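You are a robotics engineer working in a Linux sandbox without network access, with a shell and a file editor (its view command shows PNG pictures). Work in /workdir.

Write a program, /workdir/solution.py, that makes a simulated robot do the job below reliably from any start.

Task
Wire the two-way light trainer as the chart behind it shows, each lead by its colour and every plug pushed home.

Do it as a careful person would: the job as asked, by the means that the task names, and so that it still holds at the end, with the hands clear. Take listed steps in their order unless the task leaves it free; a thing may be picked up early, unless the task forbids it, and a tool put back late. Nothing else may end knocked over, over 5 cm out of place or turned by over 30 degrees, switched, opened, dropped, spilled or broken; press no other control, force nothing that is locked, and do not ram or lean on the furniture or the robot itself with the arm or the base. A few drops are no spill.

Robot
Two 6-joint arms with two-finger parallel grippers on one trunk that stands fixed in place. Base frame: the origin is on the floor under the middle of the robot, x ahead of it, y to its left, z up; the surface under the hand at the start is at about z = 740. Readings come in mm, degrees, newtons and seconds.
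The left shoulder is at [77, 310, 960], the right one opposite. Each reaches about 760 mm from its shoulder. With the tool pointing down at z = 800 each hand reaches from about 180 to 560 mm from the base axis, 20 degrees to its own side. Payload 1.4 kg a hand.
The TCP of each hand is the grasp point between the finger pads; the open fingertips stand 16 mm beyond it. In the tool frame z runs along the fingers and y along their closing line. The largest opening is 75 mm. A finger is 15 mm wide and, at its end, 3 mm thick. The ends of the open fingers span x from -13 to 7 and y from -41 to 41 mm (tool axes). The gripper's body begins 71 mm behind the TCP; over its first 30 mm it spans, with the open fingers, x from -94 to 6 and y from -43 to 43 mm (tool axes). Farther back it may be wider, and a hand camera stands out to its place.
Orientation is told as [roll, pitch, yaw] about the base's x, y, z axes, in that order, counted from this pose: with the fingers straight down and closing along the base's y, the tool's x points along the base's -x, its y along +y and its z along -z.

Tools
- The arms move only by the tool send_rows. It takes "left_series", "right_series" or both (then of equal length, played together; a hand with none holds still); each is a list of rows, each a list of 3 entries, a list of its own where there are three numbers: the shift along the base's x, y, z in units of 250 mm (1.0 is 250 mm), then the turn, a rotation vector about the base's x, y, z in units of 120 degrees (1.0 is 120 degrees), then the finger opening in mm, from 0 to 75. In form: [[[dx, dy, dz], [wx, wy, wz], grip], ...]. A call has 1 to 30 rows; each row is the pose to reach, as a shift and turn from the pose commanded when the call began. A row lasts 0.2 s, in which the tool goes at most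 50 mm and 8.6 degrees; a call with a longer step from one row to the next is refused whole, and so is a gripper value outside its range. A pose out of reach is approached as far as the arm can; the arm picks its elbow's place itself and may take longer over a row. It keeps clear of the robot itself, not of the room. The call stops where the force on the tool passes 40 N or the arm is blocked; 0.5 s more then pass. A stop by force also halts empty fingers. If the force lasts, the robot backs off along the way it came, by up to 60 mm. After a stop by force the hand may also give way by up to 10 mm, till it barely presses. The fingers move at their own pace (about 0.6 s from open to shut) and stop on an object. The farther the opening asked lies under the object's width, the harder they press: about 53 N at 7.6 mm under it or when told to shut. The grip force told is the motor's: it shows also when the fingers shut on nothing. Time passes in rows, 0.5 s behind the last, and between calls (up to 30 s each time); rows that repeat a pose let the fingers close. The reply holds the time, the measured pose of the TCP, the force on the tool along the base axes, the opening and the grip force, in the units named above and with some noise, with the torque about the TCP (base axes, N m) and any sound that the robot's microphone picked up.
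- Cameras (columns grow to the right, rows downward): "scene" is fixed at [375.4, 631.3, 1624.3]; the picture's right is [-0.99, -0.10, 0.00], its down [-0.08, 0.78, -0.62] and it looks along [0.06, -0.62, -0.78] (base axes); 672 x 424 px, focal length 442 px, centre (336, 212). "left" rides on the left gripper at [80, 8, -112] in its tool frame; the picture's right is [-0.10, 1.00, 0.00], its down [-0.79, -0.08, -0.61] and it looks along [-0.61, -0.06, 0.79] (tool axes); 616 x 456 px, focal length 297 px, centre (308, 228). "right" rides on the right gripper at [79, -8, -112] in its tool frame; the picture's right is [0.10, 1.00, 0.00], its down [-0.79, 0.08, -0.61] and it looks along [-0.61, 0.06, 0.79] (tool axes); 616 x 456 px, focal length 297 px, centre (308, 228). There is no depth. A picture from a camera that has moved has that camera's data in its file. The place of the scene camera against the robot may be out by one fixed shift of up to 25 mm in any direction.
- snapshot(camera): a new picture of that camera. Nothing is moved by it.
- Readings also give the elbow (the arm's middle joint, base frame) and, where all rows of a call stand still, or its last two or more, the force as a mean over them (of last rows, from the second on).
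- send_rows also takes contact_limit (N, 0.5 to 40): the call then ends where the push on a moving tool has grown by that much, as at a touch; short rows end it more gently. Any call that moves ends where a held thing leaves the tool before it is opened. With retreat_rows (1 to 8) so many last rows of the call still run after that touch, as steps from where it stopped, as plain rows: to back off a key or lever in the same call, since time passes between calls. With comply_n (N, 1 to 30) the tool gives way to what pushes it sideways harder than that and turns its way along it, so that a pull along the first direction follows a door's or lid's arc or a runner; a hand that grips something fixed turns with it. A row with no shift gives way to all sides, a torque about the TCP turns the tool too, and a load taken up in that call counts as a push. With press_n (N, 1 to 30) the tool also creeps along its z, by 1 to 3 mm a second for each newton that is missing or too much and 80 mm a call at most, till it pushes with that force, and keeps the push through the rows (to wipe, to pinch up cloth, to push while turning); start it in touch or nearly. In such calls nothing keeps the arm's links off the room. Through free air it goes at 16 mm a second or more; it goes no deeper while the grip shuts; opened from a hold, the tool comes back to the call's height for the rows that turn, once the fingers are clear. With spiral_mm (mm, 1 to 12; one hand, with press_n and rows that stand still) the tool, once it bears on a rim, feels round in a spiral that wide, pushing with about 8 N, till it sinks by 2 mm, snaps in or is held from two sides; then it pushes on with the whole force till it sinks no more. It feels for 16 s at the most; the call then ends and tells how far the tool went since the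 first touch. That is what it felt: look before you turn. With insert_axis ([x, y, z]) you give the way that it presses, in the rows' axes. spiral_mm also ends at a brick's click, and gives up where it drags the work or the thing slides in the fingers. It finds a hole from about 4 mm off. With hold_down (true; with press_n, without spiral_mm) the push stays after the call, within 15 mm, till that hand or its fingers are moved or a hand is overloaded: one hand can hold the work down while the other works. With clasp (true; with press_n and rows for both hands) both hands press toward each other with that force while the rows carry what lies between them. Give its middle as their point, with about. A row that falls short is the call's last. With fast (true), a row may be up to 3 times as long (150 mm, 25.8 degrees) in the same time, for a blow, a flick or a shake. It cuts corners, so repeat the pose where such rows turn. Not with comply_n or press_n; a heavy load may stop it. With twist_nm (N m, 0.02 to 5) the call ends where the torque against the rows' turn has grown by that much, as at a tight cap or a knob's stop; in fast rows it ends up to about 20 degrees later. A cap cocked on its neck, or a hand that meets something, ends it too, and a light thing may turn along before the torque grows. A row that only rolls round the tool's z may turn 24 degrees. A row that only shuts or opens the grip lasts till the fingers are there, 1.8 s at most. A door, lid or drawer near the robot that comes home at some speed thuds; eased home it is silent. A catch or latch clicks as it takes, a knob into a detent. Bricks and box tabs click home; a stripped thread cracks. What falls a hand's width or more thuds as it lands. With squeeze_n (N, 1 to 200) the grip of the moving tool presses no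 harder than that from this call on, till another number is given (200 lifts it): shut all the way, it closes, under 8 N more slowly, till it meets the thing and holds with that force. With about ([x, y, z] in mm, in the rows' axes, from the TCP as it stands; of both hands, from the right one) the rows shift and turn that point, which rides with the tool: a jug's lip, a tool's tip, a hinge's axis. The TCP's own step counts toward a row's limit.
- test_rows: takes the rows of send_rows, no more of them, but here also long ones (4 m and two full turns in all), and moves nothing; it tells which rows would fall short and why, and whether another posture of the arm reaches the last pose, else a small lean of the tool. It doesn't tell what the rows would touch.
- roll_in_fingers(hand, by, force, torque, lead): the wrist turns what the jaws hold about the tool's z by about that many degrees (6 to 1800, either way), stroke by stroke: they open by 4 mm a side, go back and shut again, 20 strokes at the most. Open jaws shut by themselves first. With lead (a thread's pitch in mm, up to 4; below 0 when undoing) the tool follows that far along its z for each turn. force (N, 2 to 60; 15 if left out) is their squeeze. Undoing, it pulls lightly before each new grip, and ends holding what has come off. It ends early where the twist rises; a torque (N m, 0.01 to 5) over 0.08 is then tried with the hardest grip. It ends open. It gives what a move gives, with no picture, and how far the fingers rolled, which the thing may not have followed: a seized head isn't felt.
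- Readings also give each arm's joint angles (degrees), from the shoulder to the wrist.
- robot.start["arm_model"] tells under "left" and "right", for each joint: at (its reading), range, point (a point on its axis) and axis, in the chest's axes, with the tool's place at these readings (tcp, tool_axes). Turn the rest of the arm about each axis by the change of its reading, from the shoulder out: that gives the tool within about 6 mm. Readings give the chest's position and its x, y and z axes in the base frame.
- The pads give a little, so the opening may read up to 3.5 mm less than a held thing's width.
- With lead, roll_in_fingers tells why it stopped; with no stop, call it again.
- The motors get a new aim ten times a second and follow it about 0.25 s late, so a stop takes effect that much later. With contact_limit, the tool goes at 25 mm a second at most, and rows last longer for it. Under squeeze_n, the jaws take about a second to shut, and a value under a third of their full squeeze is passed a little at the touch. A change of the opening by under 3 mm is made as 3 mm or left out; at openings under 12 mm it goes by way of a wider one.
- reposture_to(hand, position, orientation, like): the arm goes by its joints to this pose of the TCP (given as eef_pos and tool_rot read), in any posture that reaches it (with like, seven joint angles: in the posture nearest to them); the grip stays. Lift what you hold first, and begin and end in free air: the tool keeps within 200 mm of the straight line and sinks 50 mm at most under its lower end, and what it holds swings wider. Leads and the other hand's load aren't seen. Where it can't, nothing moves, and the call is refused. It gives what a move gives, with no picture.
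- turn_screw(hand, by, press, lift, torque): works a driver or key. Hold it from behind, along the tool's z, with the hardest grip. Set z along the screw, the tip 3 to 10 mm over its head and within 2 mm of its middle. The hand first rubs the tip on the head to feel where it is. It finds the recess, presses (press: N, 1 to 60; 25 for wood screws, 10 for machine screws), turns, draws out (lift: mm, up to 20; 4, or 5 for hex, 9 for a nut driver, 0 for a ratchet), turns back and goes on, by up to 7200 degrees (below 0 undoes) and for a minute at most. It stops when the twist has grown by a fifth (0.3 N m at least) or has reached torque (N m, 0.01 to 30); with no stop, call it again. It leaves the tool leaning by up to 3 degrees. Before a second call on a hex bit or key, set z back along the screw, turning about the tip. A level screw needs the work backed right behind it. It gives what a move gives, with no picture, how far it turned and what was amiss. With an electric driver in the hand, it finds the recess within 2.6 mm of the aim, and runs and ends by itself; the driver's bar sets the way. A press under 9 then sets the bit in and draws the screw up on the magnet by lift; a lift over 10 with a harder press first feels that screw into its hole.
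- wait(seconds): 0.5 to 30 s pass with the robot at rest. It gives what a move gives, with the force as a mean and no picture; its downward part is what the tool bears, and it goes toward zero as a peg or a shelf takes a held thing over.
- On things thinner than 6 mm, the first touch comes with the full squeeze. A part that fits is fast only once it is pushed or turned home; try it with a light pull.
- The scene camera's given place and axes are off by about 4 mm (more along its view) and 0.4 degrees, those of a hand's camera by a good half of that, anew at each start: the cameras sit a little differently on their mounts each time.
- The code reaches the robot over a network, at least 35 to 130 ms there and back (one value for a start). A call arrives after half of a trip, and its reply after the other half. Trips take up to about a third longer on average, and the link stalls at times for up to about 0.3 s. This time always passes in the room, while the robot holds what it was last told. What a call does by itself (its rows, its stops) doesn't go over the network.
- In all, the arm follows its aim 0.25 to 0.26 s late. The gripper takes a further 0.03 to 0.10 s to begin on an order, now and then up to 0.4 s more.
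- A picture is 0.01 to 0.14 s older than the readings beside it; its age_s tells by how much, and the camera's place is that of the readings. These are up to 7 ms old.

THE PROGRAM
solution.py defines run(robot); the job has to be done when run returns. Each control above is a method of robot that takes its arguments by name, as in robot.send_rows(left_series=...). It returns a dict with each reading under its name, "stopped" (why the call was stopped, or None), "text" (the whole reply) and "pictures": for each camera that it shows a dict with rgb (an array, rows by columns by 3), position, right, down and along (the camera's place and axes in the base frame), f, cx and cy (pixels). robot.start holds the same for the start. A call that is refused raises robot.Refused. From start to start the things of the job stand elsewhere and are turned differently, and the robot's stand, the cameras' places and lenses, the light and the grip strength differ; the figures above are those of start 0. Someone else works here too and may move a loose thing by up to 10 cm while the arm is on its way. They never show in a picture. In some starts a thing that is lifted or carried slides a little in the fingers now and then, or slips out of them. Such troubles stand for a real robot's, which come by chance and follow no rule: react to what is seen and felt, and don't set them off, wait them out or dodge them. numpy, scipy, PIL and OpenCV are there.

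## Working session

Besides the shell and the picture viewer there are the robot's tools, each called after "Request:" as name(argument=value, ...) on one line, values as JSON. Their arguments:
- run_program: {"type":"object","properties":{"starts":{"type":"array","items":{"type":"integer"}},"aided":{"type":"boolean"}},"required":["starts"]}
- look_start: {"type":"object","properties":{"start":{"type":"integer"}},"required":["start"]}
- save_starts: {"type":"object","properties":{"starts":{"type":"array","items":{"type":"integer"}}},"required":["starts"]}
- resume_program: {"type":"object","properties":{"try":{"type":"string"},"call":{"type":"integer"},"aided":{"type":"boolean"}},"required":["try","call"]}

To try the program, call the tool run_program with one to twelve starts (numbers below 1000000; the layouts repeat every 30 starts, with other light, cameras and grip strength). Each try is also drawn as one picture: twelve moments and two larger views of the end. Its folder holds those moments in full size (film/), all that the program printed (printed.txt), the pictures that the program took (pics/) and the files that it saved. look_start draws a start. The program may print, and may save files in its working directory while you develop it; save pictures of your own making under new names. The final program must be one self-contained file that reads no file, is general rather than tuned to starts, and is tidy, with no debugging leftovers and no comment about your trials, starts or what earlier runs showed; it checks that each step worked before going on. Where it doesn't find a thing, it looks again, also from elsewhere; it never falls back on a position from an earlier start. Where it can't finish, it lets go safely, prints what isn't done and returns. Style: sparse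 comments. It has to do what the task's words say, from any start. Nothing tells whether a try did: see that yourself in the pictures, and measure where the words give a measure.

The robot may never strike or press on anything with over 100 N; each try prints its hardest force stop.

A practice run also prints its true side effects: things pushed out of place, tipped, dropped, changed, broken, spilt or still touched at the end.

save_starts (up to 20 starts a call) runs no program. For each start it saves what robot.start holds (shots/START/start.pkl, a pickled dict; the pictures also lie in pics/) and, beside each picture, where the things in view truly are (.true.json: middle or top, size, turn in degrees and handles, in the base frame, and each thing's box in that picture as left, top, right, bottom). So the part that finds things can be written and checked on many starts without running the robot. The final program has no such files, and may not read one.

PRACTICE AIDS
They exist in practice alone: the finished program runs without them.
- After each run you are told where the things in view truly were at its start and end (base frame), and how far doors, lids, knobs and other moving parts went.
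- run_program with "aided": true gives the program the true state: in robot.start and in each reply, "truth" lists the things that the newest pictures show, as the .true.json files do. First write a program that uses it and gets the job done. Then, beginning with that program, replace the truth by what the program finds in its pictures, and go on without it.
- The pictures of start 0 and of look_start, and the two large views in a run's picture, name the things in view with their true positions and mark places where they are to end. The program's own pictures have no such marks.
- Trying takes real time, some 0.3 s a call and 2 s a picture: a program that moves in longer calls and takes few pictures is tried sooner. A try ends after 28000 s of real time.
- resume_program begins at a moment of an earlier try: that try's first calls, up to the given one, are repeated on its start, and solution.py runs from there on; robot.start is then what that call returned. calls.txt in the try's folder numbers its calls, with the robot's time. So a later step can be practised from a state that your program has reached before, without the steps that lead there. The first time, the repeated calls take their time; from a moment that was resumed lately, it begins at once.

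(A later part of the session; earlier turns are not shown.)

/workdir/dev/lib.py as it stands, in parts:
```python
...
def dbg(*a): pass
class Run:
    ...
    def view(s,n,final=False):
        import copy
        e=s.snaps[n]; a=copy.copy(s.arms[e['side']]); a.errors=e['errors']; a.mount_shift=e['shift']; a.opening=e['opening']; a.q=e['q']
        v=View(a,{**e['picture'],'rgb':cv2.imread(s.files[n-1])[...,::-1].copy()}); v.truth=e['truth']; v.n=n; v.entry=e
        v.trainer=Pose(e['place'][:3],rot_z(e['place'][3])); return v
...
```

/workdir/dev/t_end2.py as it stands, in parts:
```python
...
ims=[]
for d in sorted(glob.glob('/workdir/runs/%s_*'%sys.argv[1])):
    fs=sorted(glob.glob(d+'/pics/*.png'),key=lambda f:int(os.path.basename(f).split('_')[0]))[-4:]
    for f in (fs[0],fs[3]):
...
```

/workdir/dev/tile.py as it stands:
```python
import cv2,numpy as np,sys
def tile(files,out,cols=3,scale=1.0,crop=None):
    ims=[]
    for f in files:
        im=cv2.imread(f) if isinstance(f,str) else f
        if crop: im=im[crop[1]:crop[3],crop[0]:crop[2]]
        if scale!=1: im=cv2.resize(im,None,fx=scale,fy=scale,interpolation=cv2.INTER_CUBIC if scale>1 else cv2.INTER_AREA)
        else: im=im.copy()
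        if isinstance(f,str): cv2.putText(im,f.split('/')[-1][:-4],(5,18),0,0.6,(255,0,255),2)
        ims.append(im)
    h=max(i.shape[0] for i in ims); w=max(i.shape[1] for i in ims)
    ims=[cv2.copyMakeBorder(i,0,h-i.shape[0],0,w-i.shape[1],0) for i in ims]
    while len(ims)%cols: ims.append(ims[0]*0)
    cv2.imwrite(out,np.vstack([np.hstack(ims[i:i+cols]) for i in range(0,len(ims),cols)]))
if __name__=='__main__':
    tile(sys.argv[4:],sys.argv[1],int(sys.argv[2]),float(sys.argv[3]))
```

View /workdir/dev/t.png

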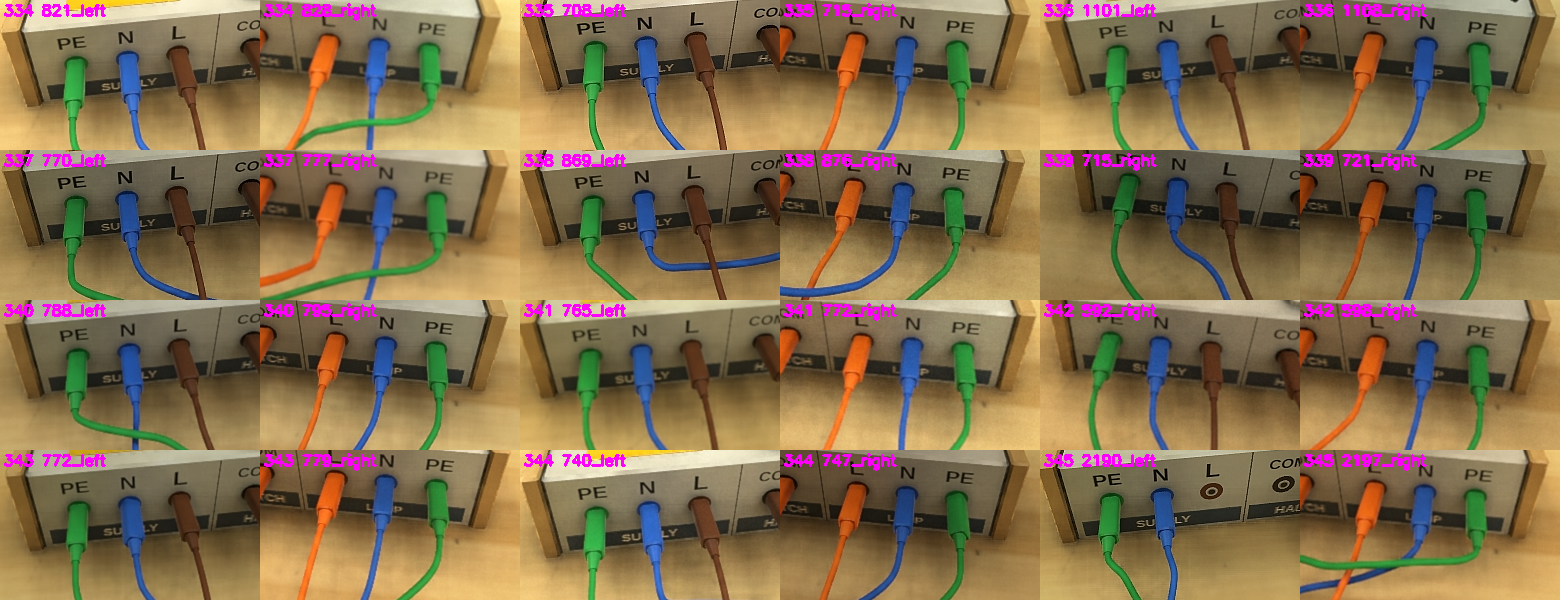

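View /workdir/dev/t2.png

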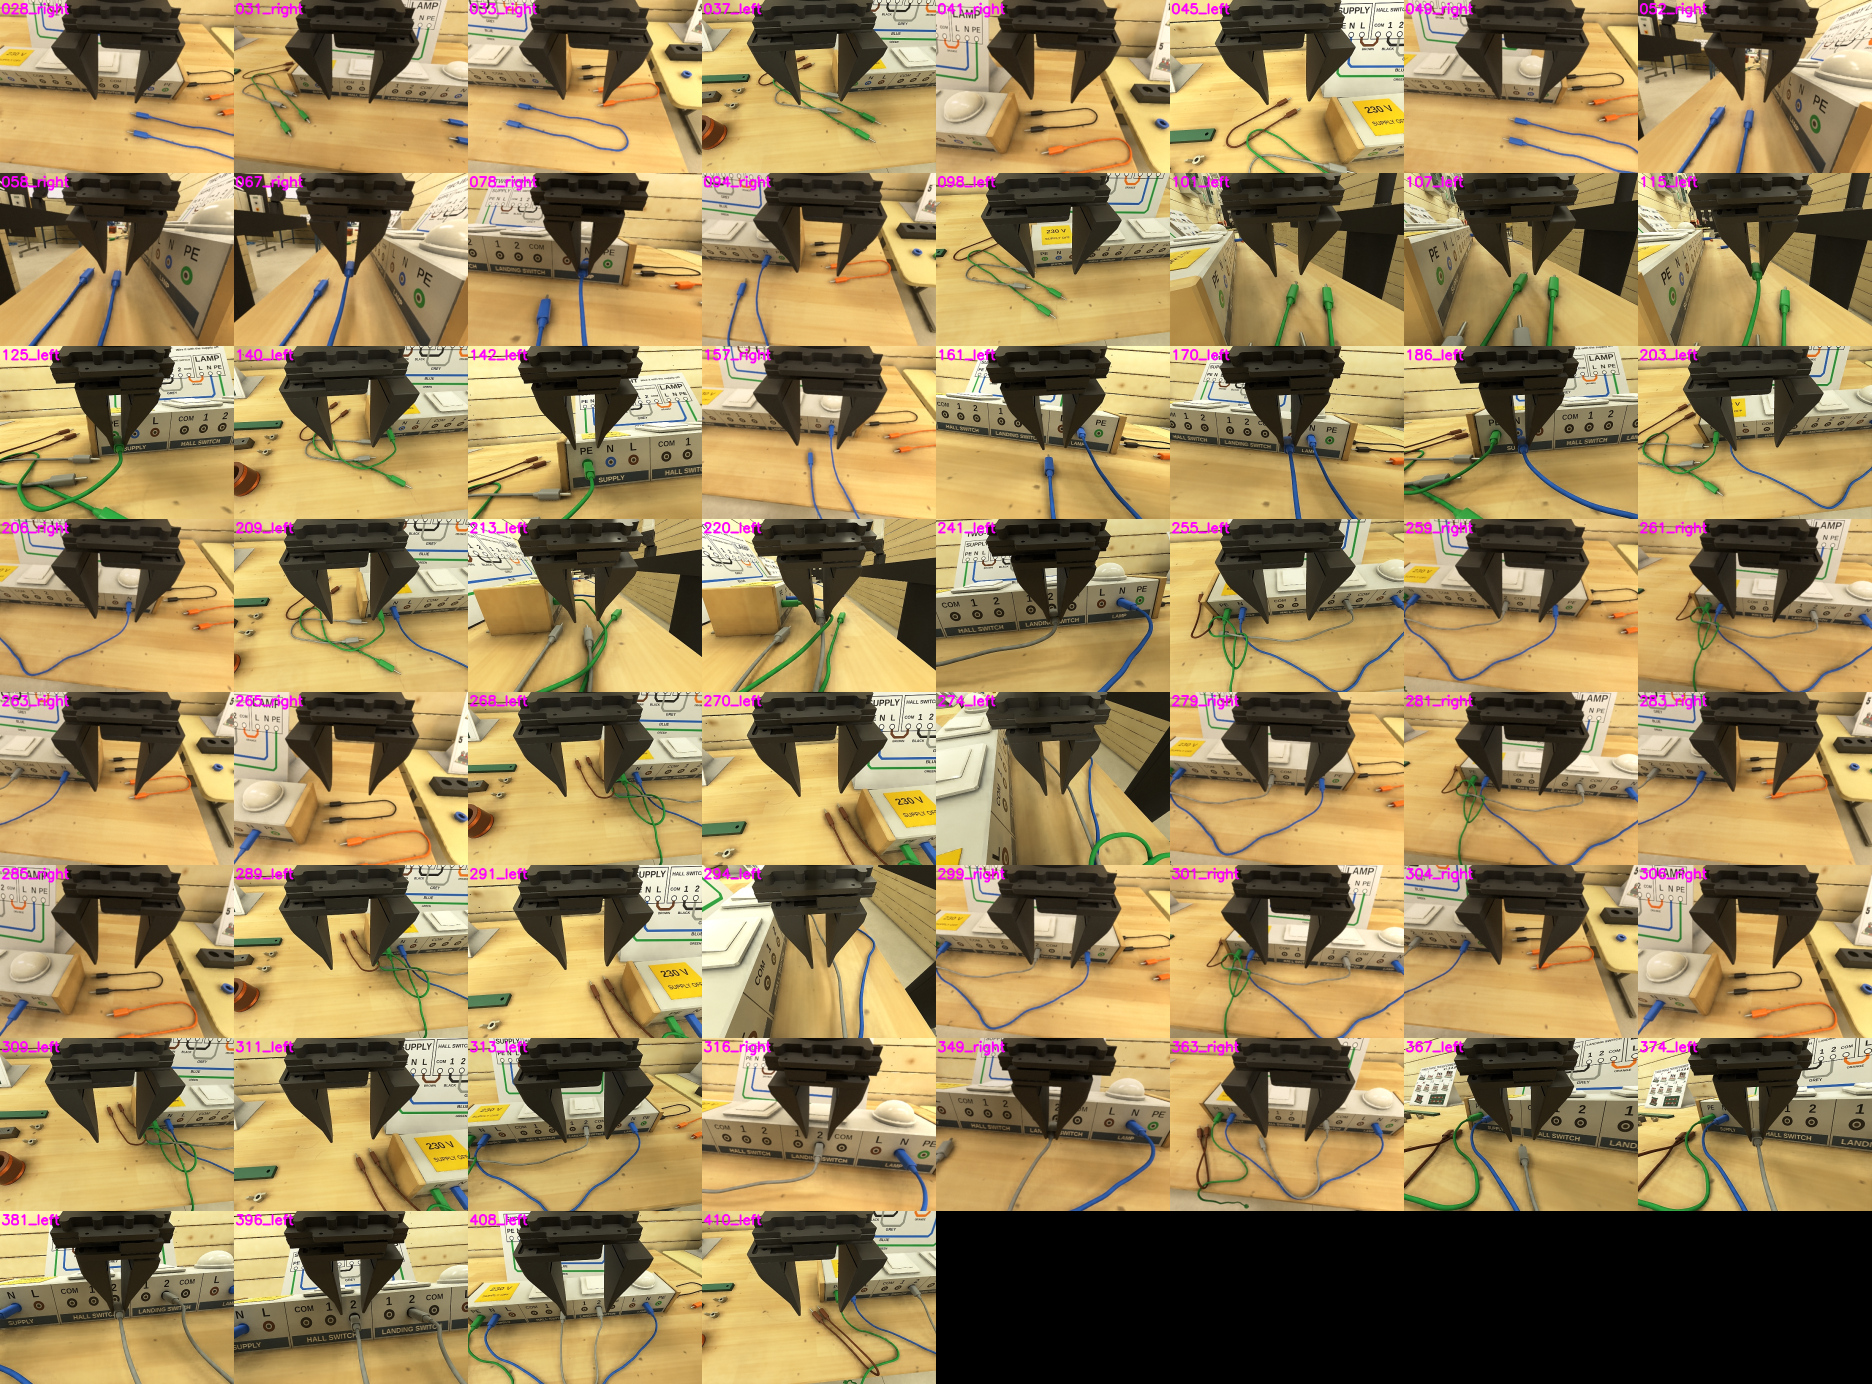

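```bash
cd /workdir/dev && cat > t_pics.py <<'E'
# t_pics.py run first last step cols scale
import sys,glob,cv2,os
from tile import tile
d='/workdir/runs/'+sys.argv[1]; a,b,st,cols=map(int,sys.argv[2:6]); sc=float(sys.argv[6])
n=lambda f:int(os.path.basename(f).split('_')[0])
fs=[f for f in sorted(glob.glob(d+'/pics/*.png'),key=n) if a<=n(f)<=b][::st]
ims=[]
for f in fs:
    im=cv2.imread(f)[::-1,::-1][120:].copy()
    cv2.putText(im,os.path.basename(f)[:-4],(3,35),0,1.2,(255,0,255),3); ims.append(im)
print(len(ims))
tile(ims,'t.png',cols,sc)
E
python3 t_pics.py 048_start345 411 2200 5 8 0.38
```

```text
83
```

View /workdir/dev/t.png

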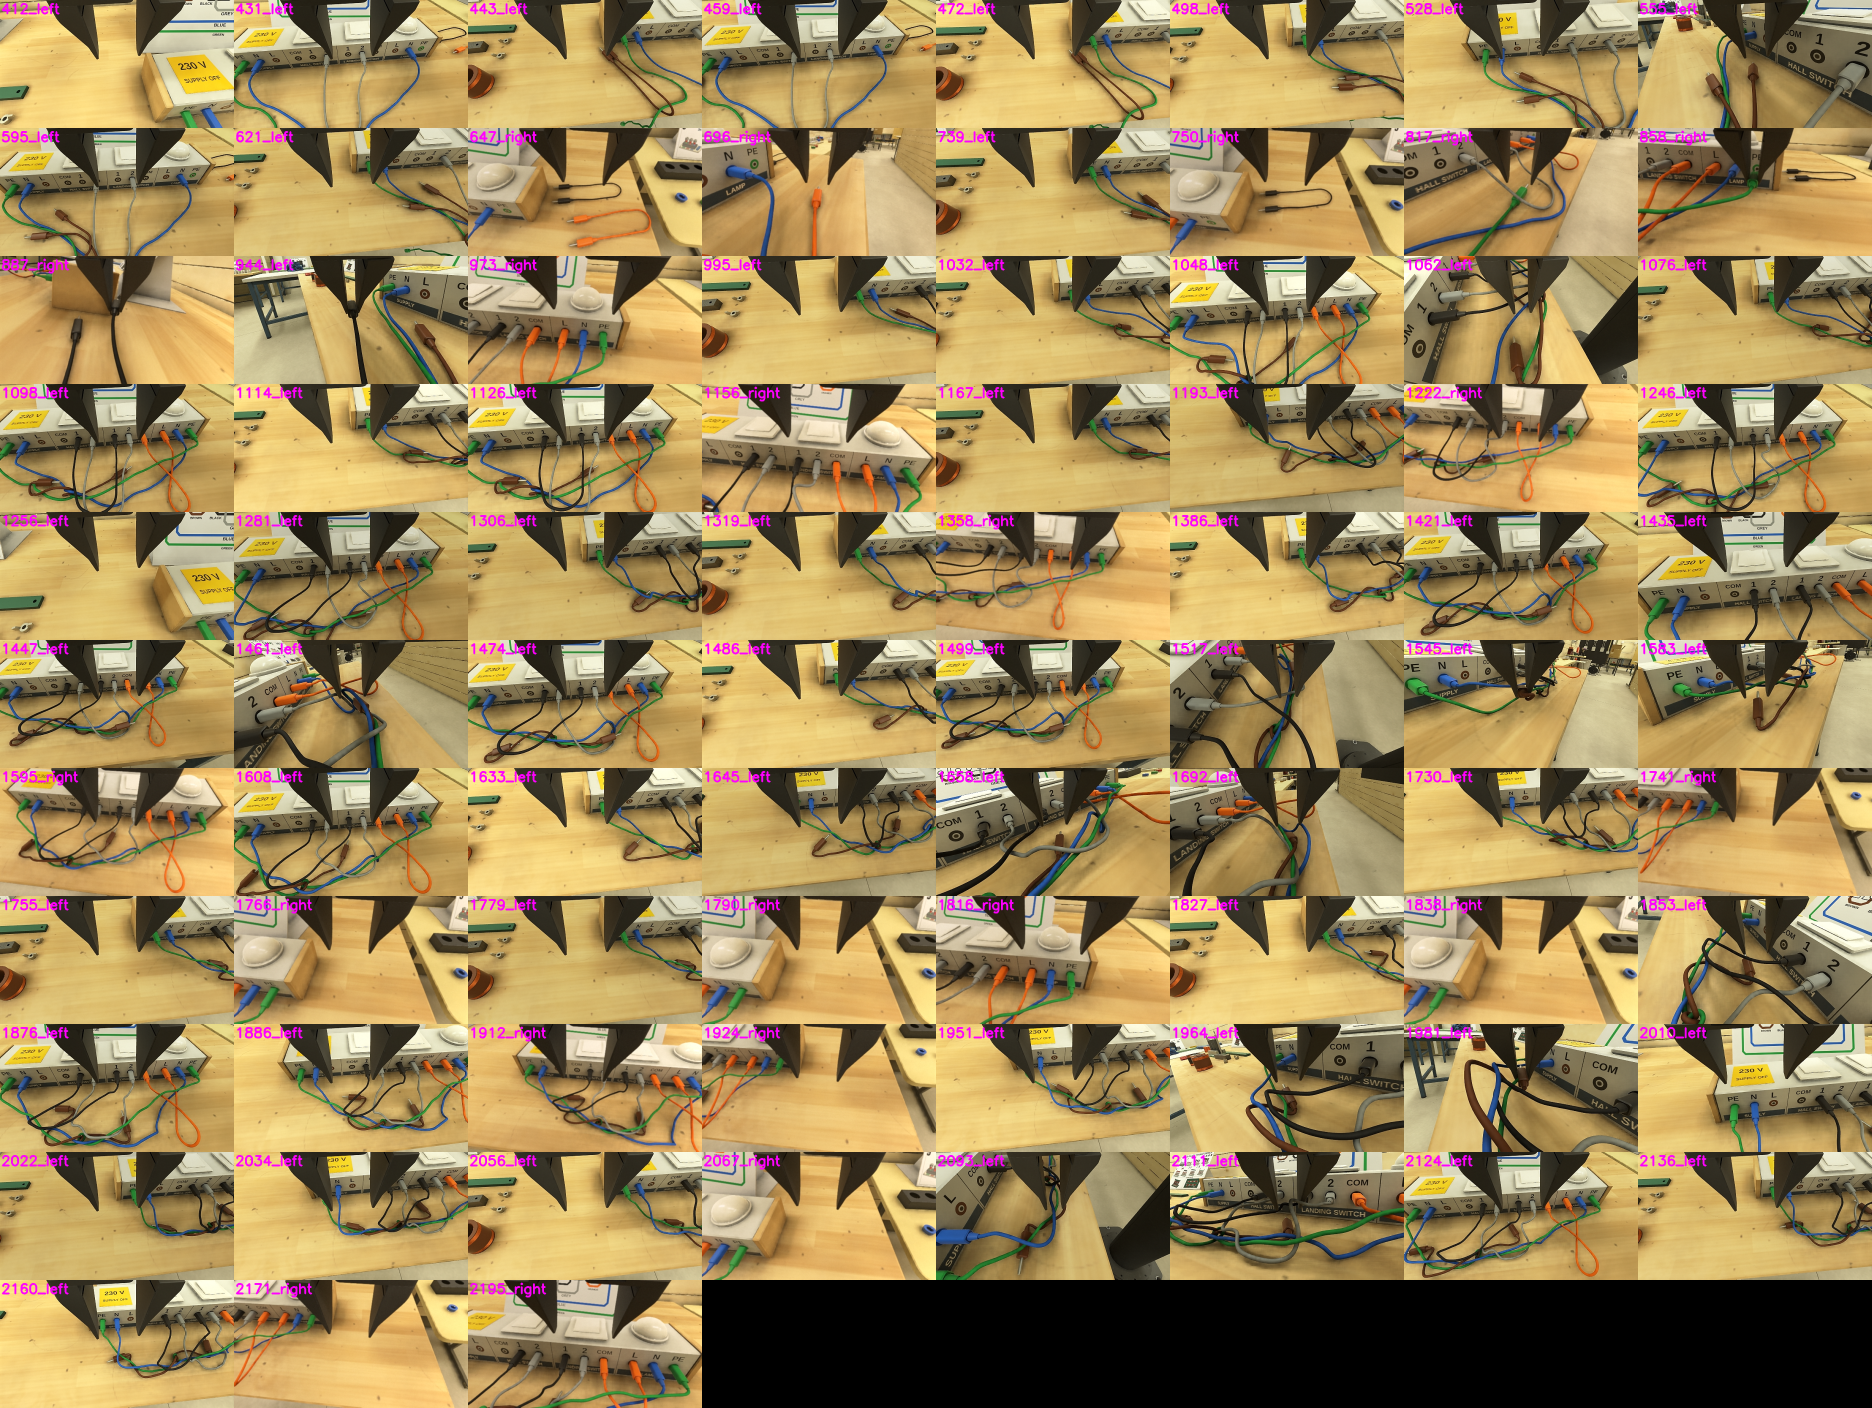

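```bash
cd /workdir/dev && python3 t_pics.py 048_start345 410 625 1 7 0.43
```

```text
48
```

View /workdir/dev/t.png

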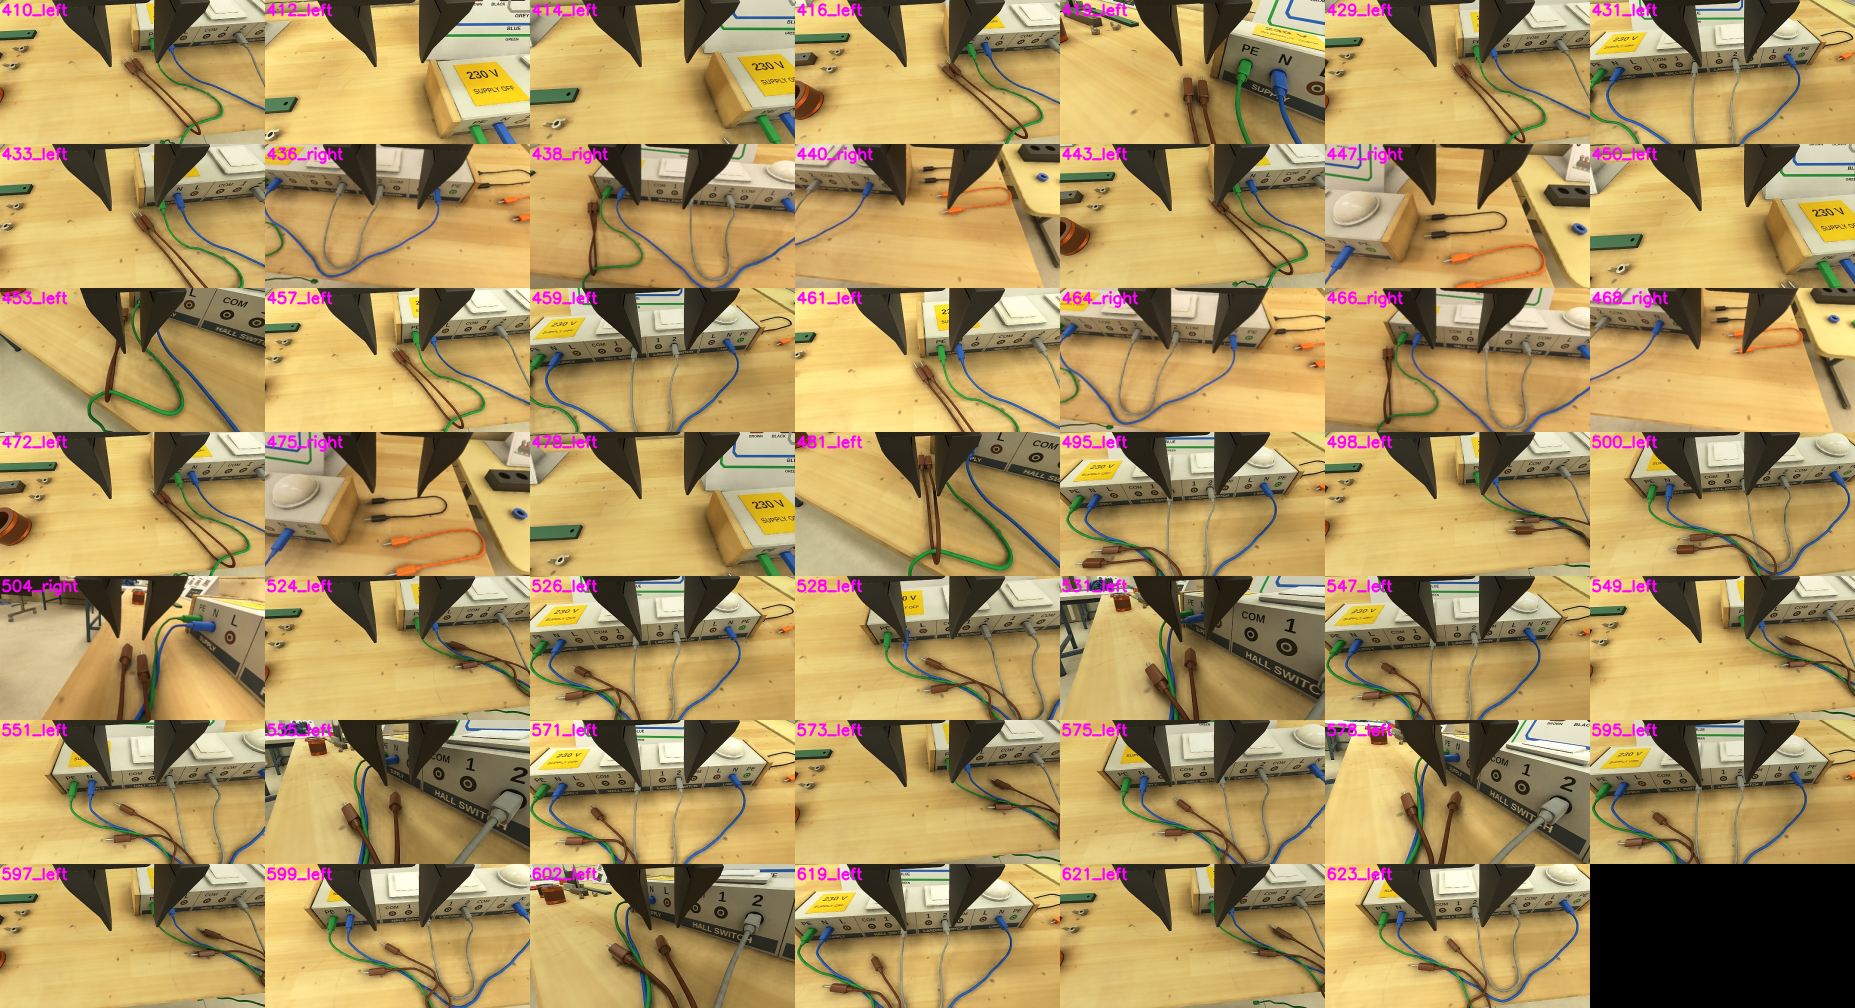

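```bash
cd /workdir/dev && python3 - <<'E'
import glob,os
d='/workdir/runs/048_start345'
n=lambda f:int(os.path.basename(f).split('_')[0])
fs=[f for f in sorted(glob.glob(d+'/pics/*.png'),key=n) if n(f)>0]
calls=[l.split() for l in open(d+'/calls.txt')]
sn=[c for c in calls if c[3]=='snapshot']
print(len(fs),len(sn))
for f,c in zip(fs,sn):
    if n(f) in (209,213,220,241,410,419,453,481,495,504,531,555,578,595,602): print(os.path.basename(f),c)
k=[int(c[0]) for f,c in zip(fs,sn) if n(f)==578][0]
print(' '.join(f"{c[0]}:{c[1]}" for c in calls[k-1:k+18]))
E
grep -h -B2 "not clean" ../runs/04[2-7]*/dbg.txt | cut -c1-150 | head -60
```

```text
482 482
209_left.png ['175', '290.0', 's', 'snapshot']
213_left.png ['178', '295.1', 's', 'snapshot']
220_left.png ['185', '303.8', 's', 'snapshot']
241_left.png ['204', '332.0', 's', 'snapshot']
410_left.png ['362', '611.6', 's', 'snapshot']
419_left.png ['371', '620.9', 's', 'snapshot']
453_left.png ['403', '668.7', 's', 'snapshot']
481_left.png ['430', '708.3', 's', 'snapshot']
495_left.png ['444', '726.3', 's', 'snapshot']
504_right.png ['452', '740.9', 's', 'snapshot']
531_left.png ['478', '782.0', 's', 'snapshot']
555_left.png ['501', '815.1', 's', 'snapshot']
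578_left.png ['524', '847.6', 's', 'snapshot']
595_left.png ['540', '870.5', 's', 'snapshot']
602_left.png ['547', '879.5', 's', 'snapshot']
524:847.6 525:849.7 526:851.7 527:853.5 528:854.6 529:855.5 530:856.5 531:857.7 532:858.5 533:860.3 534:862.5 535:864.3 536:865.1 537:866.9 538:868.4 539:870.4 540:870.5 541:872.8 542:872.9
  grip 16.0
  lifted 90 16.0 stray [0, 0]
  setback with plug: the grip is not clean
--
    crept 2 [-0.2, 0.0, -0.2]
    relieved [-1.2, -0.8, 6.6] 0.3
  SETBACK the grip is not clean
--
  grip 15.4
  lifted 93 15.4 stray [0, 0]
  setback with plug: the grip is not clean
  rest 3.6 [-68.0, -18.0, 0.0]
    crept 2 [-0.4, -1.1, -0.9]
  SETBACK the grip is not clean
--
  grip 16.0
  lifted 96 15.7 stray [0, 0]
  setback with plug: the grip is not clean
--
    crept 2 [0.0, -0.9, 0.7]
    relieved [-0.6, 0.4, 7.0] 0.3
  SETBACK the grip is not clean
--
  grip 16.0
  lifted 99 16.0 stray [0, 0]
  setback with plug: the grip is not clean
  rest 4.4 [-68.0, -18.0, 0.0]
    crept 2 [-0.1, -0.4, 0.9]
  SETBACK the grip is not clean
--
  grip 16.0
  lifted 102 16.0 stray [0, 0]
  setback with plug: the grip is not clean
--
    crept 2 [0.5, -0.3, -0.5]
    relieved [-1.6, -1.0, 8.2] -0.1
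  SETBACK the grip is not clean
--
  grip 15.7
  lifted 214 15.4 stray [0, 0]
  setback with plug: the grip is not clean
  rest 3.8 [-140.0, -126.0, -60.0]
    crept 2 [1.4, 0.3, 0.1]
  SETBACK the grip is not clean
--
  grip 15.0
  lifted 85 15.0 stray [0, 0, 0]
  setback with plug: the grip is not clean
--
    crept 2 [-0.1, -0.4, 1.9]
    relieved [0.3, 0.3, 5.8] 0.3
  SETBACK the grip is not clean
--
  grip 16.0
  lifted 193 15.4 stray [0]
  setback with plug: the grip is not clean
  rest 2.9 [-128.0, -18.0, -60.0]
    crept 2 [-0.3, 0.7, -1.0]
  SETBACK the grip is not clean
--
```

```bash
cd /workdir/dev && cat > ../solution.py <<'E'
def run(robot):
    print(robot.start['left_opening'], robot.start['left_ft_force'], robot.start['left_grasp_force'], robot.start['left_eef_pos'], robot.start['left_tool_rot'])
    robot.snapshot(camera='left')
E
grep -H "lifted" ../runs/0[34][0-9]*/dbg.txt | awk '{ if ($4>12.8) print }' | sed 's#../runs/##; s#/dbg.txt##' | cut -c1-80; grep -h "lifted" ../runs/04[2-7]*/dbg.txt | wc -l
```

```text
030_start47:  lifted 41 15.1 stray [0, 0, 0]
030_start48:  lifted 56 14.7 stray [0, 0]
030_start48:  lifted 59 15.0 stray [0, 0]
032_start107:  lifted 110 15.1 stray [0, 0]
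032_start55:  lifted 62 15.4 stray [0, 0, 5]
032_start77:  lifted 130 15.3 stray [0, 0]
035_start119:  lifted 73 15.8 stray [0, 48]
035_start119:  lifted 76 15.7 stray [0, 14]
035_start119:  lifted 79 15.7 stray [0, 6]
035_start133:  lifted 71 15.4 stray [0, 0]
035_start133:  lifted 74 15.1 stray [0, 0]
035_start137:  lifted 31 15.1 stray [0, 0]
035_start137:  lifted 91 15.3 stray [0, 0, 0]
035_start137:  lifted 115 15.1 stray [0, 0]
035_start79:  lifted 36 12.9 stray [0, 0, 0]
035_start82:  lifted 55 15.5 stray [0, 0]
037_start101:  lifted 15 15.7 stray [0, 0, 0]
038_start88:  lifted 8 15.5 stray [0, 0]
039_start123:  lifted 50 16.0 stray [0, 0, 0]
042_start306:  lifted 90 16.0 stray [0, 0]
042_start306:  lifted 93 15.4 stray [0, 0]
042_start306:  lifted 96 15.7 stray [0, 0]
042_start306:  lifted 99 16.0 stray [0, 0]
042_start306:  lifted 102 16.0 stray [0, 0]
042_start306:  lifted 214 15.4 stray [0, 0]
042_start308:  lifted 85 15.0 stray [0, 0, 0]
046_start313:  lifted 193 15.4 stray [0]
046_start313:  lifted 196 15.4 stray [0]
046_start317:  lifted 25 15.4 stray [0]
046_start317:  lifted 106 15.2 stray [0]
046_start319:  lifted 67 15.4 stray [0]
047_start329:  lifted 107 15.6 stray [0]
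508
```

Request:
resume_program(try="048_start345", call=530)

```text
start 345: the program ran to its end; ended at 857 s after 1 calls; force stops 0; side effects: tw brown lead a is still touched; picture: runs/049_start345/film.png
truly, at the start (base frame, mm): brown patch lead middle [614.0, 423.0, 744.0]; brown plug middle [684.0, 344.0, 746.0], turned -151.0 degrees; brown plug middle [644.0, 322.0, 746.0], turned -152.0 degrees; black patch lead middle [618.0, -432.0, 743.0]; black plug middle [574.0, -336.0, 746.0], turned 12.0 degrees; black plug middle [619.0, -327.0, 746.0], turned 12.0 degrees; grey patch lead middle [514.0, 359.0, 743.0]; grey plug middle [509.0, 254.0, 746.0], turned 162.0 degrees; grey plug middle [464.0, 265.0, 746.0], turned 166.0 degrees; orange patch lead middle [538.0, -489.0, 743.0]; orange plug middle [487.0, -396.0, 746.0], turned 16.0 degrees; orange plug middle [531.0, -383.0, 746.0], turned 16.0 degrees; blue patch lead middle [419.0, -331.0, 742.0]; blue plug middle [417.0, -176.0, 746.0], turned -8.0 degrees; blue plug middle [462.0, -182.0, 746.0], turned -8.0 degrees; green patch lead middle [519.0, 328.0, 743.0]
truly, at the end (base frame, mm): brown patch lead middle [393.0, 35.0, 758.0]; brown plug middle [462.0, 102.0, 784.0], turned -34.0 degrees; brown plug middle [417.0, 120.0, 748.0], turned -2.0 degrees; black patch lead middle [618.0, -432.0, 743.0]; black plug middle [574.0, -336.0, 746.0], turned 12.0 degrees; black plug middle [619.0, -327.0, 746.0], turned 12.0 degrees; grey patch lead middle [416.0, -30.0, 760.0]; grey plug middle [513.0, 7.0, 780.0], turned -90.0 degrees; grey plug middle [513.0, -83.0, 780.0], turned -90.0 degrees; orange patch lead middle [538.0, -489.0, 743.0]; orange plug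 middle [487.0, -396.0, 746.0], turned 16.0 degrees; orange plug middle [531.0, -383.0, 746.0], turned 16.0 degrees; blue patch lead middle [408.0, -23.0, 754.0]; blue plug middle [513.0, 169.0, 780.0], turned -90.0 degrees; blue plug middle [513.0, -209.0, 780.0], turned -90.0 degrees; green patch lead middle [376.0, 61.0, 672.0]
15.0 [-0.5, -0.2, -1.6] 54.0 [451.6, 84.5, 799.3] [-8.4, -33.9, 54.0]
```

```bash
cd /workdir/dev && cp old/b48/solution.py ../solution.py && cat lib.py | head -70; grep -n "lifted" -B6 -A12 p7_job.py; ls ../runs/049_start345/pics; python3 - <<'E'
from lib import *
import re
ims=[]
f=sorted(glob.glob('/workdir/runs/049_start345/pics/*left.png'))[-1]
def crop(im,t):
    im=im[::-1,::-1][185:335,245:375].copy(); im=cv2.resize(im,None,fx=1.6,fy=1.6,interpolation=cv2.INTER_CUBIC)
    im=(255*(im/255.)**0.7).astype(np.uint8)
    cv2.putText(im,t,(3,15),0,0.5,(255,0,255),2); return im
ims.append(crop(cv2.imread(f),'345 15.0'))
for d in sorted(glob.glob('/workdir/runs/0[34]*_*')):
    try: L=[l.split() for l in open(d+'/dbg.txt') if 'lifted' in l]
    except: continue
    L=[l for l in L if float(l[2])>12.8]
    if L:
        r=Run(d.split('/')[-1])
        for l in L:
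            v=r.view(int(l[1])); ims.append(crop(v.rgb[...,::-1],f"{d.split('t')[-1]} {l[1]} {l[2]}"))
tile(ims,'t.png',9,1.0)
E
```

```text
import json,sys,os,glob
PARTS=[p for p in sorted(os.listdir('/workdir/dev')) if p[0]=='p' and p[1].isdigit() and p.endswith('.py')]
for _p in PARTS: exec(compile(open('/workdir/dev/'+_p).read(),'/workdir/dev/'+_p,'exec'))
np.set_printoptions(precision=1,suppress=True,linewidth=170)
def dbg(*a): pass
class Run:
    def __init__(s,name):
        s.dir=glob.glob(f'/workdir/runs/*{name}')[-1]
        s.log,s.start=pickle.load(open(s.dir+'/log.pkl','rb'))
        s.snaps={e['n']:e for t,e in s.log if t=='snap'}
        s.files=sorted((f for f in glob.glob(s.dir+'/pics/*.png') if not f.split('/')[-1].startswith('000') and 'scene' not in f),key=lambda f:int(f.split('/')[-1].split('_')[0]))
        s.arms={x:Arm(s.start,x) for x in SIDES}
    def view(s,n,final=False):
        import copy
        e=s.snaps[n]; a=copy.copy(s.arms[e['side']]); a.errors=e['errors']; a.mount_shift=e['shift']; a.opening=e['opening']; a.q=e['q']
        v=View(a,{**e['picture'],'rgb':cv2.imread(s.files[n-1])[...,::-1].copy()}); v.truth=e['truth']; v.n=n; v.entry=e
        v.trainer=Pose(e['place'][:3],rot_z(e['place'][3])); return v
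    def sheet(s,ns,cols=3,scale=0.8,out='/workdir/dev/t.png'):
        ims=[]
        for n in ns:
            im=cv2.imread(s.files[n-1])[::-1,::-1].copy(); cv2.putText(im,str(n),(5,22),0,0.8,(255,0,255),2); ims.append(im)
        tile(ims,out,cols,scale)
def zoomed(v,cam,centre,half=60,z=5):
    u,w=cam.project(np.array(centre,float))
    M=np.array([[z,0,(half-u)*z],[0,z,(half-w)*z]])
    im=cv2.warpAffine(np.ascontiguousarray(v.rgb[...,::-1]),M,(2*half*z,2*half*z),flags=cv2.INTER_CUBIC)
    return im,Camera(cam.pose,cam.f*z,cam.centre*z+M[:,2])
def outline(im,cam,solids,pose,col):
    for s in solids: cv2.polylines(im,[cv2.convexHull((cam.project(pose(s))*16).astype(np.int32))],True,col,1,cv2.LINE_AA,4)
from tile import tile
184-        far = self.far_socket.setdefault(colour, max(sockets, key=lambda socket: SOCKET_Y[socket] * pin[1]))
185-        x, y, _ = np.transpose([self.local(plug.pose)] + [other.p for other in self.plugs(colour)])
186-        way = x + 0.3 * np.abs(y - SOCKET_Y[far])
187-        return [(far, 12)] if way[0] < way.max() - 5 else [(sum(sockets) - far, 0)]
188-
189-    def edge_risk(self, colour, plug):
190:        """A lead springs open as one plug is lifted, which would push a twin that lies further out off the table."""
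191-        x = min((other.p[0] for other in self.plugs(colour, 0.35)), default=0)
192-        return 45 * ramp(x, -110, -160) * (x < self.local(plug.pose)[0] - 15)
193-
194-    def choose(self, colour, anchor):
195-        """The most promising known plug of a colour, with a socket and a plan for it."""
196-        choices, landings = [], {}
197-        for plug in self.known[colour]:
198-            doubt = 60 * ramp(plug.score, 0.56, 0.3) + 70 * max(0, plug.dirt - 0.08)
199-            for socket, extra in self.openings(colour, plug):
200-                plan = self.planner.pick(plug.pose, socket)
201-                if anchor is None and colour in SHORT and plan.arm:
202-                    if (plan.arm, socket) not in landings:
--
298-
299-    def lift(self, plan, hold, colour, anchor):
300-        """Raises a gripped plug a little and checks how it sits in the fingers."""
301-        arm, tool = plan.arm, plan.arm.tool()
302-        self.tow(arm, arm.near(tool.p + [0, 0, 45] + 10 * self.slack(tool, anchor), *hand_angles(tool.R)))
303-        if arm.opening > 12.8:
304:            dbg('  lifted', self.look(arm).n, arm.opening, 'stray', [0])  #DBG
305-            raise Setback('the grip is not clean')
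306-        if backwards(hold):
307-            return hold
308-        pin = (self.trainer.inv() @ plan.target)(corners(np.arange(12, 32), (-2, 0, 2), (0,)))
309-        if any(self.wired(other) and self.planner.table.at(other, pin[None]).max() > 0.6 for other in LONG):
310-            self.shed(arm, 1)
311-        for side in (-1, 1, None):
312-            view = self.look(arm)
313-            covers = {other: cover(view, other, hold) for other in strangers(colour)}
314-            view.entry['hold'] = (hold.p, hold.R); view.entry['colour'] = colour  #DBG
315:            dbg('  lifted', view.n, arm.opening, 'stray', [int(100 * c) for c in covers.values()])  #DBG
316-            if side is None or not 0.07 < max(covers.values()) < 0.25:
317-                break
318-            self.shed(arm, side)
319-        # As a last resort, the cord of a finished lead may ride along between the fingers.
320-        strays = [other for other in covers if covers[other] > 0.07]
321-        if strays and (len(self.planner.failures) < 4 or not all(map(self.wired, strays))):
322-            raise Setback('another cord is between the fingers')
323-        return fit_hold(view, colour, hold)
324-
325-    def slack(self, tool, anchor):
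326-        """The way in which a lead with one plug in its socket slackens."""
327-        if anchor is None:
587_left.json
587_left.pngTraceback (most recent call last):
  File "<stdin>", line 17, in <module>
  File "/workdir/dev/lib.py", line 16, in view
    v=View(a,{**e['picture'],'rgb':cv2.imread(s.files[n-1])[...,::-1].copy()}); v.truth=e['truth']; v.n=n; v.entry=e
                                              ~~~~~~~^^^^^
IndexError: list index out of range
```

View /workdir/dev/t.png

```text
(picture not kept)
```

```bash
cd /workdir/dev && rm t.png; python3 - <<'E'
from lib import *
ims=[]
f=sorted(glob.glob('/workdir/runs/049_start345/pics/*left.png'))[-1]
def crop(im,t):
    im=im[::-1,::-1][185:335,245:375].copy(); im=cv2.resize(im,None,fx=1.6,fy=1.6,interpolation=cv2.INTER_CUBIC)
    im=(255*(im/255.)**0.7).astype(np.uint8)
    cv2.putText(im,t,(3,15),0,0.5,(255,0,255),2); return im
ims.append(crop(cv2.imread(f),'345 15.0'))
for d in sorted(glob.glob('/workdir/runs/0[34]*_*')):
    try:
        L=[l.split() for l in open(d+'/dbg.txt') if 'lifted' in l]
        L=[l for l in L if float(l[2])>12.8]
        if L:
            r=Run(d.split('/')[-1])
            for l in L:
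                v=r.view(int(l[1])); ims.append(crop(v.rgb[...,::-1],f"{d.split('t')[-1]} {l[1]} {l[2]}"))
    except Exception: pass
tile(ims,'t.png',7,1.0)
E
```

```text
(no output)
```

View /workdir/dev/t.png

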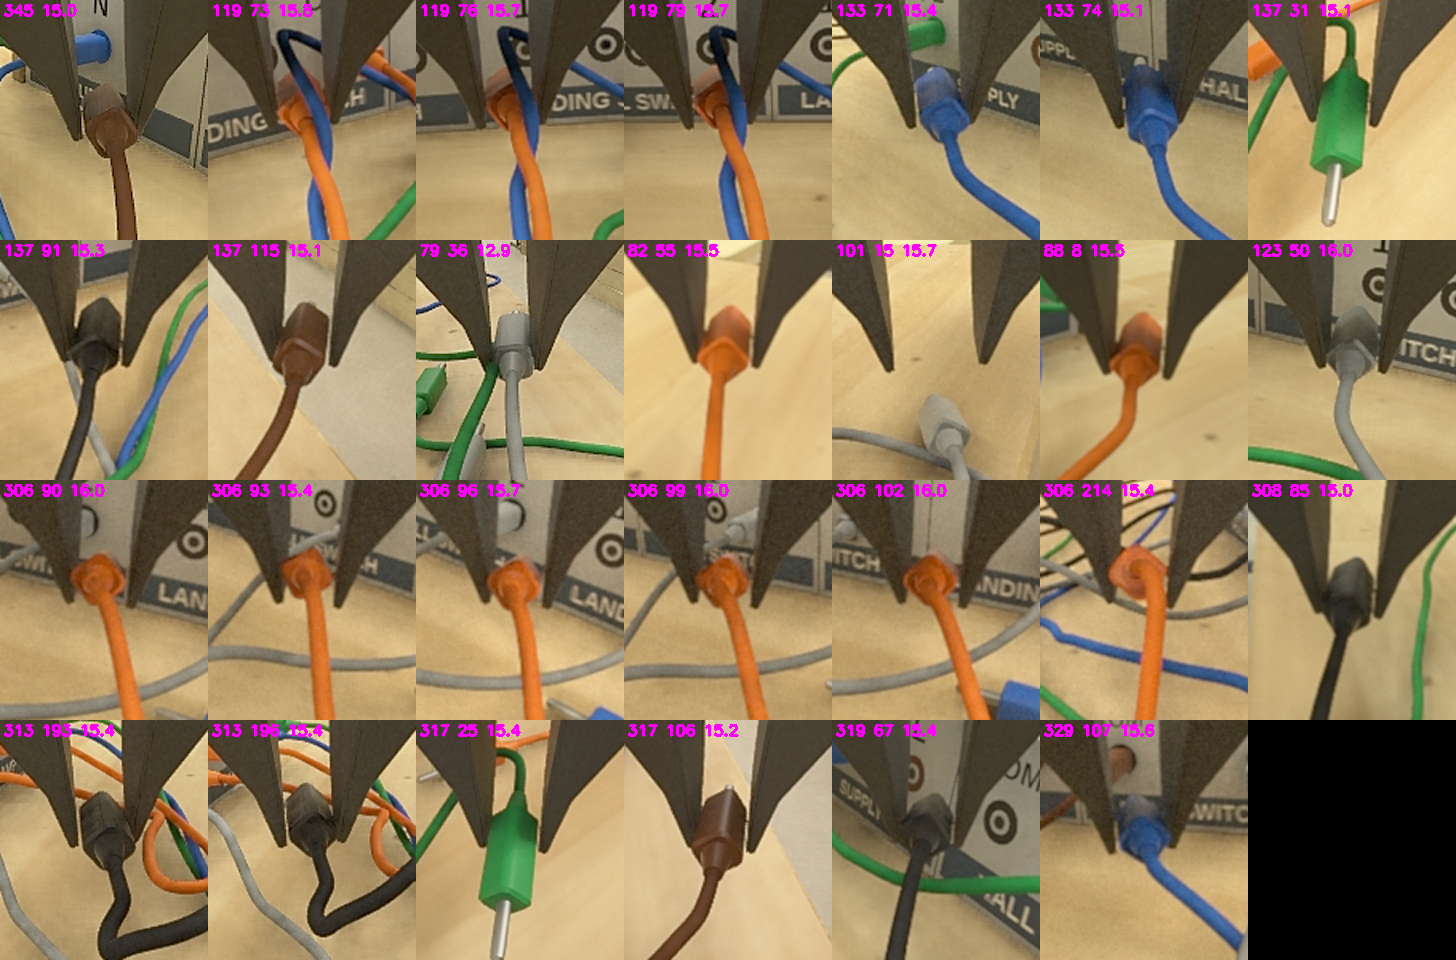

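```bash
cd /workdir/dev && cat cfg.sh ed.py; grep -n "def run" -A32 p7_job.py; grep -n "def pick" -A24 p7_job.py; grep -n "^OPEN" -B3 -A3 p6_plan.py; sed -n 1,30p p1_geom.py | grep DBG; cat sm.sh lg.sh
```

```text
#!/bin/bash
# cfg.sh LIMIT ONLY FILM
cd /workdir/dev; sed -i "s/^LOG, LIMIT, ONLY, FILM = .*/LOG, LIMIT, ONLY, FILM = [], $1, $2, $3  #DBG/" p1_geom.py; ./mk.sh
def sub(f,*pairs):
    s=open(f).read()
    for a,b in pairs:
        assert s.count(a)==1,(f,a,s.count(a))
        s=s.replace(a,b)
    open(f,'w').write(s)
def between(f,a,b,new):
    s=open(f).read(); i=s.index(a); j=s.index(b,i); open(f,'w').write(s[:i]+new+s[j:])
def rep(f,a,b): sub(f,(a,b))
722:def run(robot):
723-    job = Job(robot)
724-    global JOB; JOB = job  #DBG
725-    job.wire()
726-    for arm in job.arms:
727-        job.attempt(job.park, arm)
728-    missing = [f'{colour} to socket {socket + 1}' for colour in CHART for socket in CHART[colour] if socket in job.missing()]
729-    print('Not done: ' + ', '.join(missing) if missing else 'All plugs are home.')
730-_run = run  #DBG
731:def run(robot):  #DBG
732-    try:  #DBG
733-        _run(robot)  #DBG
734-    except Exception:  #DBG
735-        print(traceback.format_exc().splitlines()[-1]); dbg(traceback.format_exc()[-(14 if JOB.reply["clock"] >= LIMIT else 1500):])  #DBG
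736-    pickle.dump((LOG, {**robot.start, 'pictures': {k: {**p, 'rgb': None} for k, p in robot.start['pictures'].items()}}), open('log.pkl', 'wb'))  #DBG
737-    import resource; dbg('END', JOB.reply['clock'], JOB.missing(), 'MB', resource.getrusage(0).ru_maxrss // 1024, 'cpu', time.process_time())  #DBG
262:    def pick(self, colour, plan):
263-        """Grips a lying plug; returns the tool's pose in the plug's frame."""
264-        def locate(scan, near):
265-            for plug in self.plugs_in(scan, colour, near.p, 36):
266-                x, y, _ = plug.pose.p + 2 * direction(heading(near.p - scan.camera.pose.p))
267-                turn = wrap(plug.pose.yaw - near.yaw)
268-                if norm(plug.pose.p - near.p) < 17 and abs(turn) < 48:
269-                    # A plug that is propped up by its cord seems to turn with the view.
270-                    return lying(x, y, near.yaw + (turn if abs(turn) < 20 else turn / 2.5))
271-            return None
272-
273-        arm = plan.arm
274-        arm.grip, arm.load = OPEN + 0.15 * abs(plan.skew), 9.5
275-        along = self.grasp(plan, locate, 0)
276-        self.forget(colour, plan.target)
277-        return grasp_poses(plan.turn, plan.tilt, 0, along, SHUT)
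278-
279-    def tug(self, colour, tug):
280-        """Draws a plug into the open by its cord."""
281-        arm = tug.arm
282-        arm.grip, arm.load = PINCH + tug.skew ** 2 / 250, 0.45
283-        self.grasp(tug, lambda scan, near: scan.cord(colour, near), 1)
284-        if arm.opening > 6.5:
285-            raise Setback('there is more than the cord between the fingers')
286-        self.known[colour].insert(0, Plug(0.7, tug.spot, 0))
1-
2-
3:OPEN, SHUT, PINCH = 26.0, 11.2, 18.0
4-STANDOFF = 14.0
5-FLEX = 0.4
6-RELAY = 25.0
import pickle, time, traceback  #DBG
#!/bin/bash
python3 /workdir/dev/summ.py "$@" | sed 's/\.p[0-9]? again[0-9]*p[0-9]\*/+/g; s/\.p[0-9]\*/*/g'
#!/bin/bash
# lg.sh run from to [extra-exclude]
awk -v a=$2 -v b=$3 '/^== /{t=($2=="again")?$NF:$3} t+0>=a && t+0<=b' /workdir/runs/*$1/dbg.txt | grep -v "sight\|     true$\|shift\|${4:-zzzz}" | sed 's#turn/tilt/roll/skew##; s/\.0\b//g; s/, /,/g' | cut -c1-150
```

Request:
save_starts(starts=[345])

```text
shots/345: start.pkl, pics/000_scene.true.json, pics/000_right.true.json, pics/000_left.true.json
```

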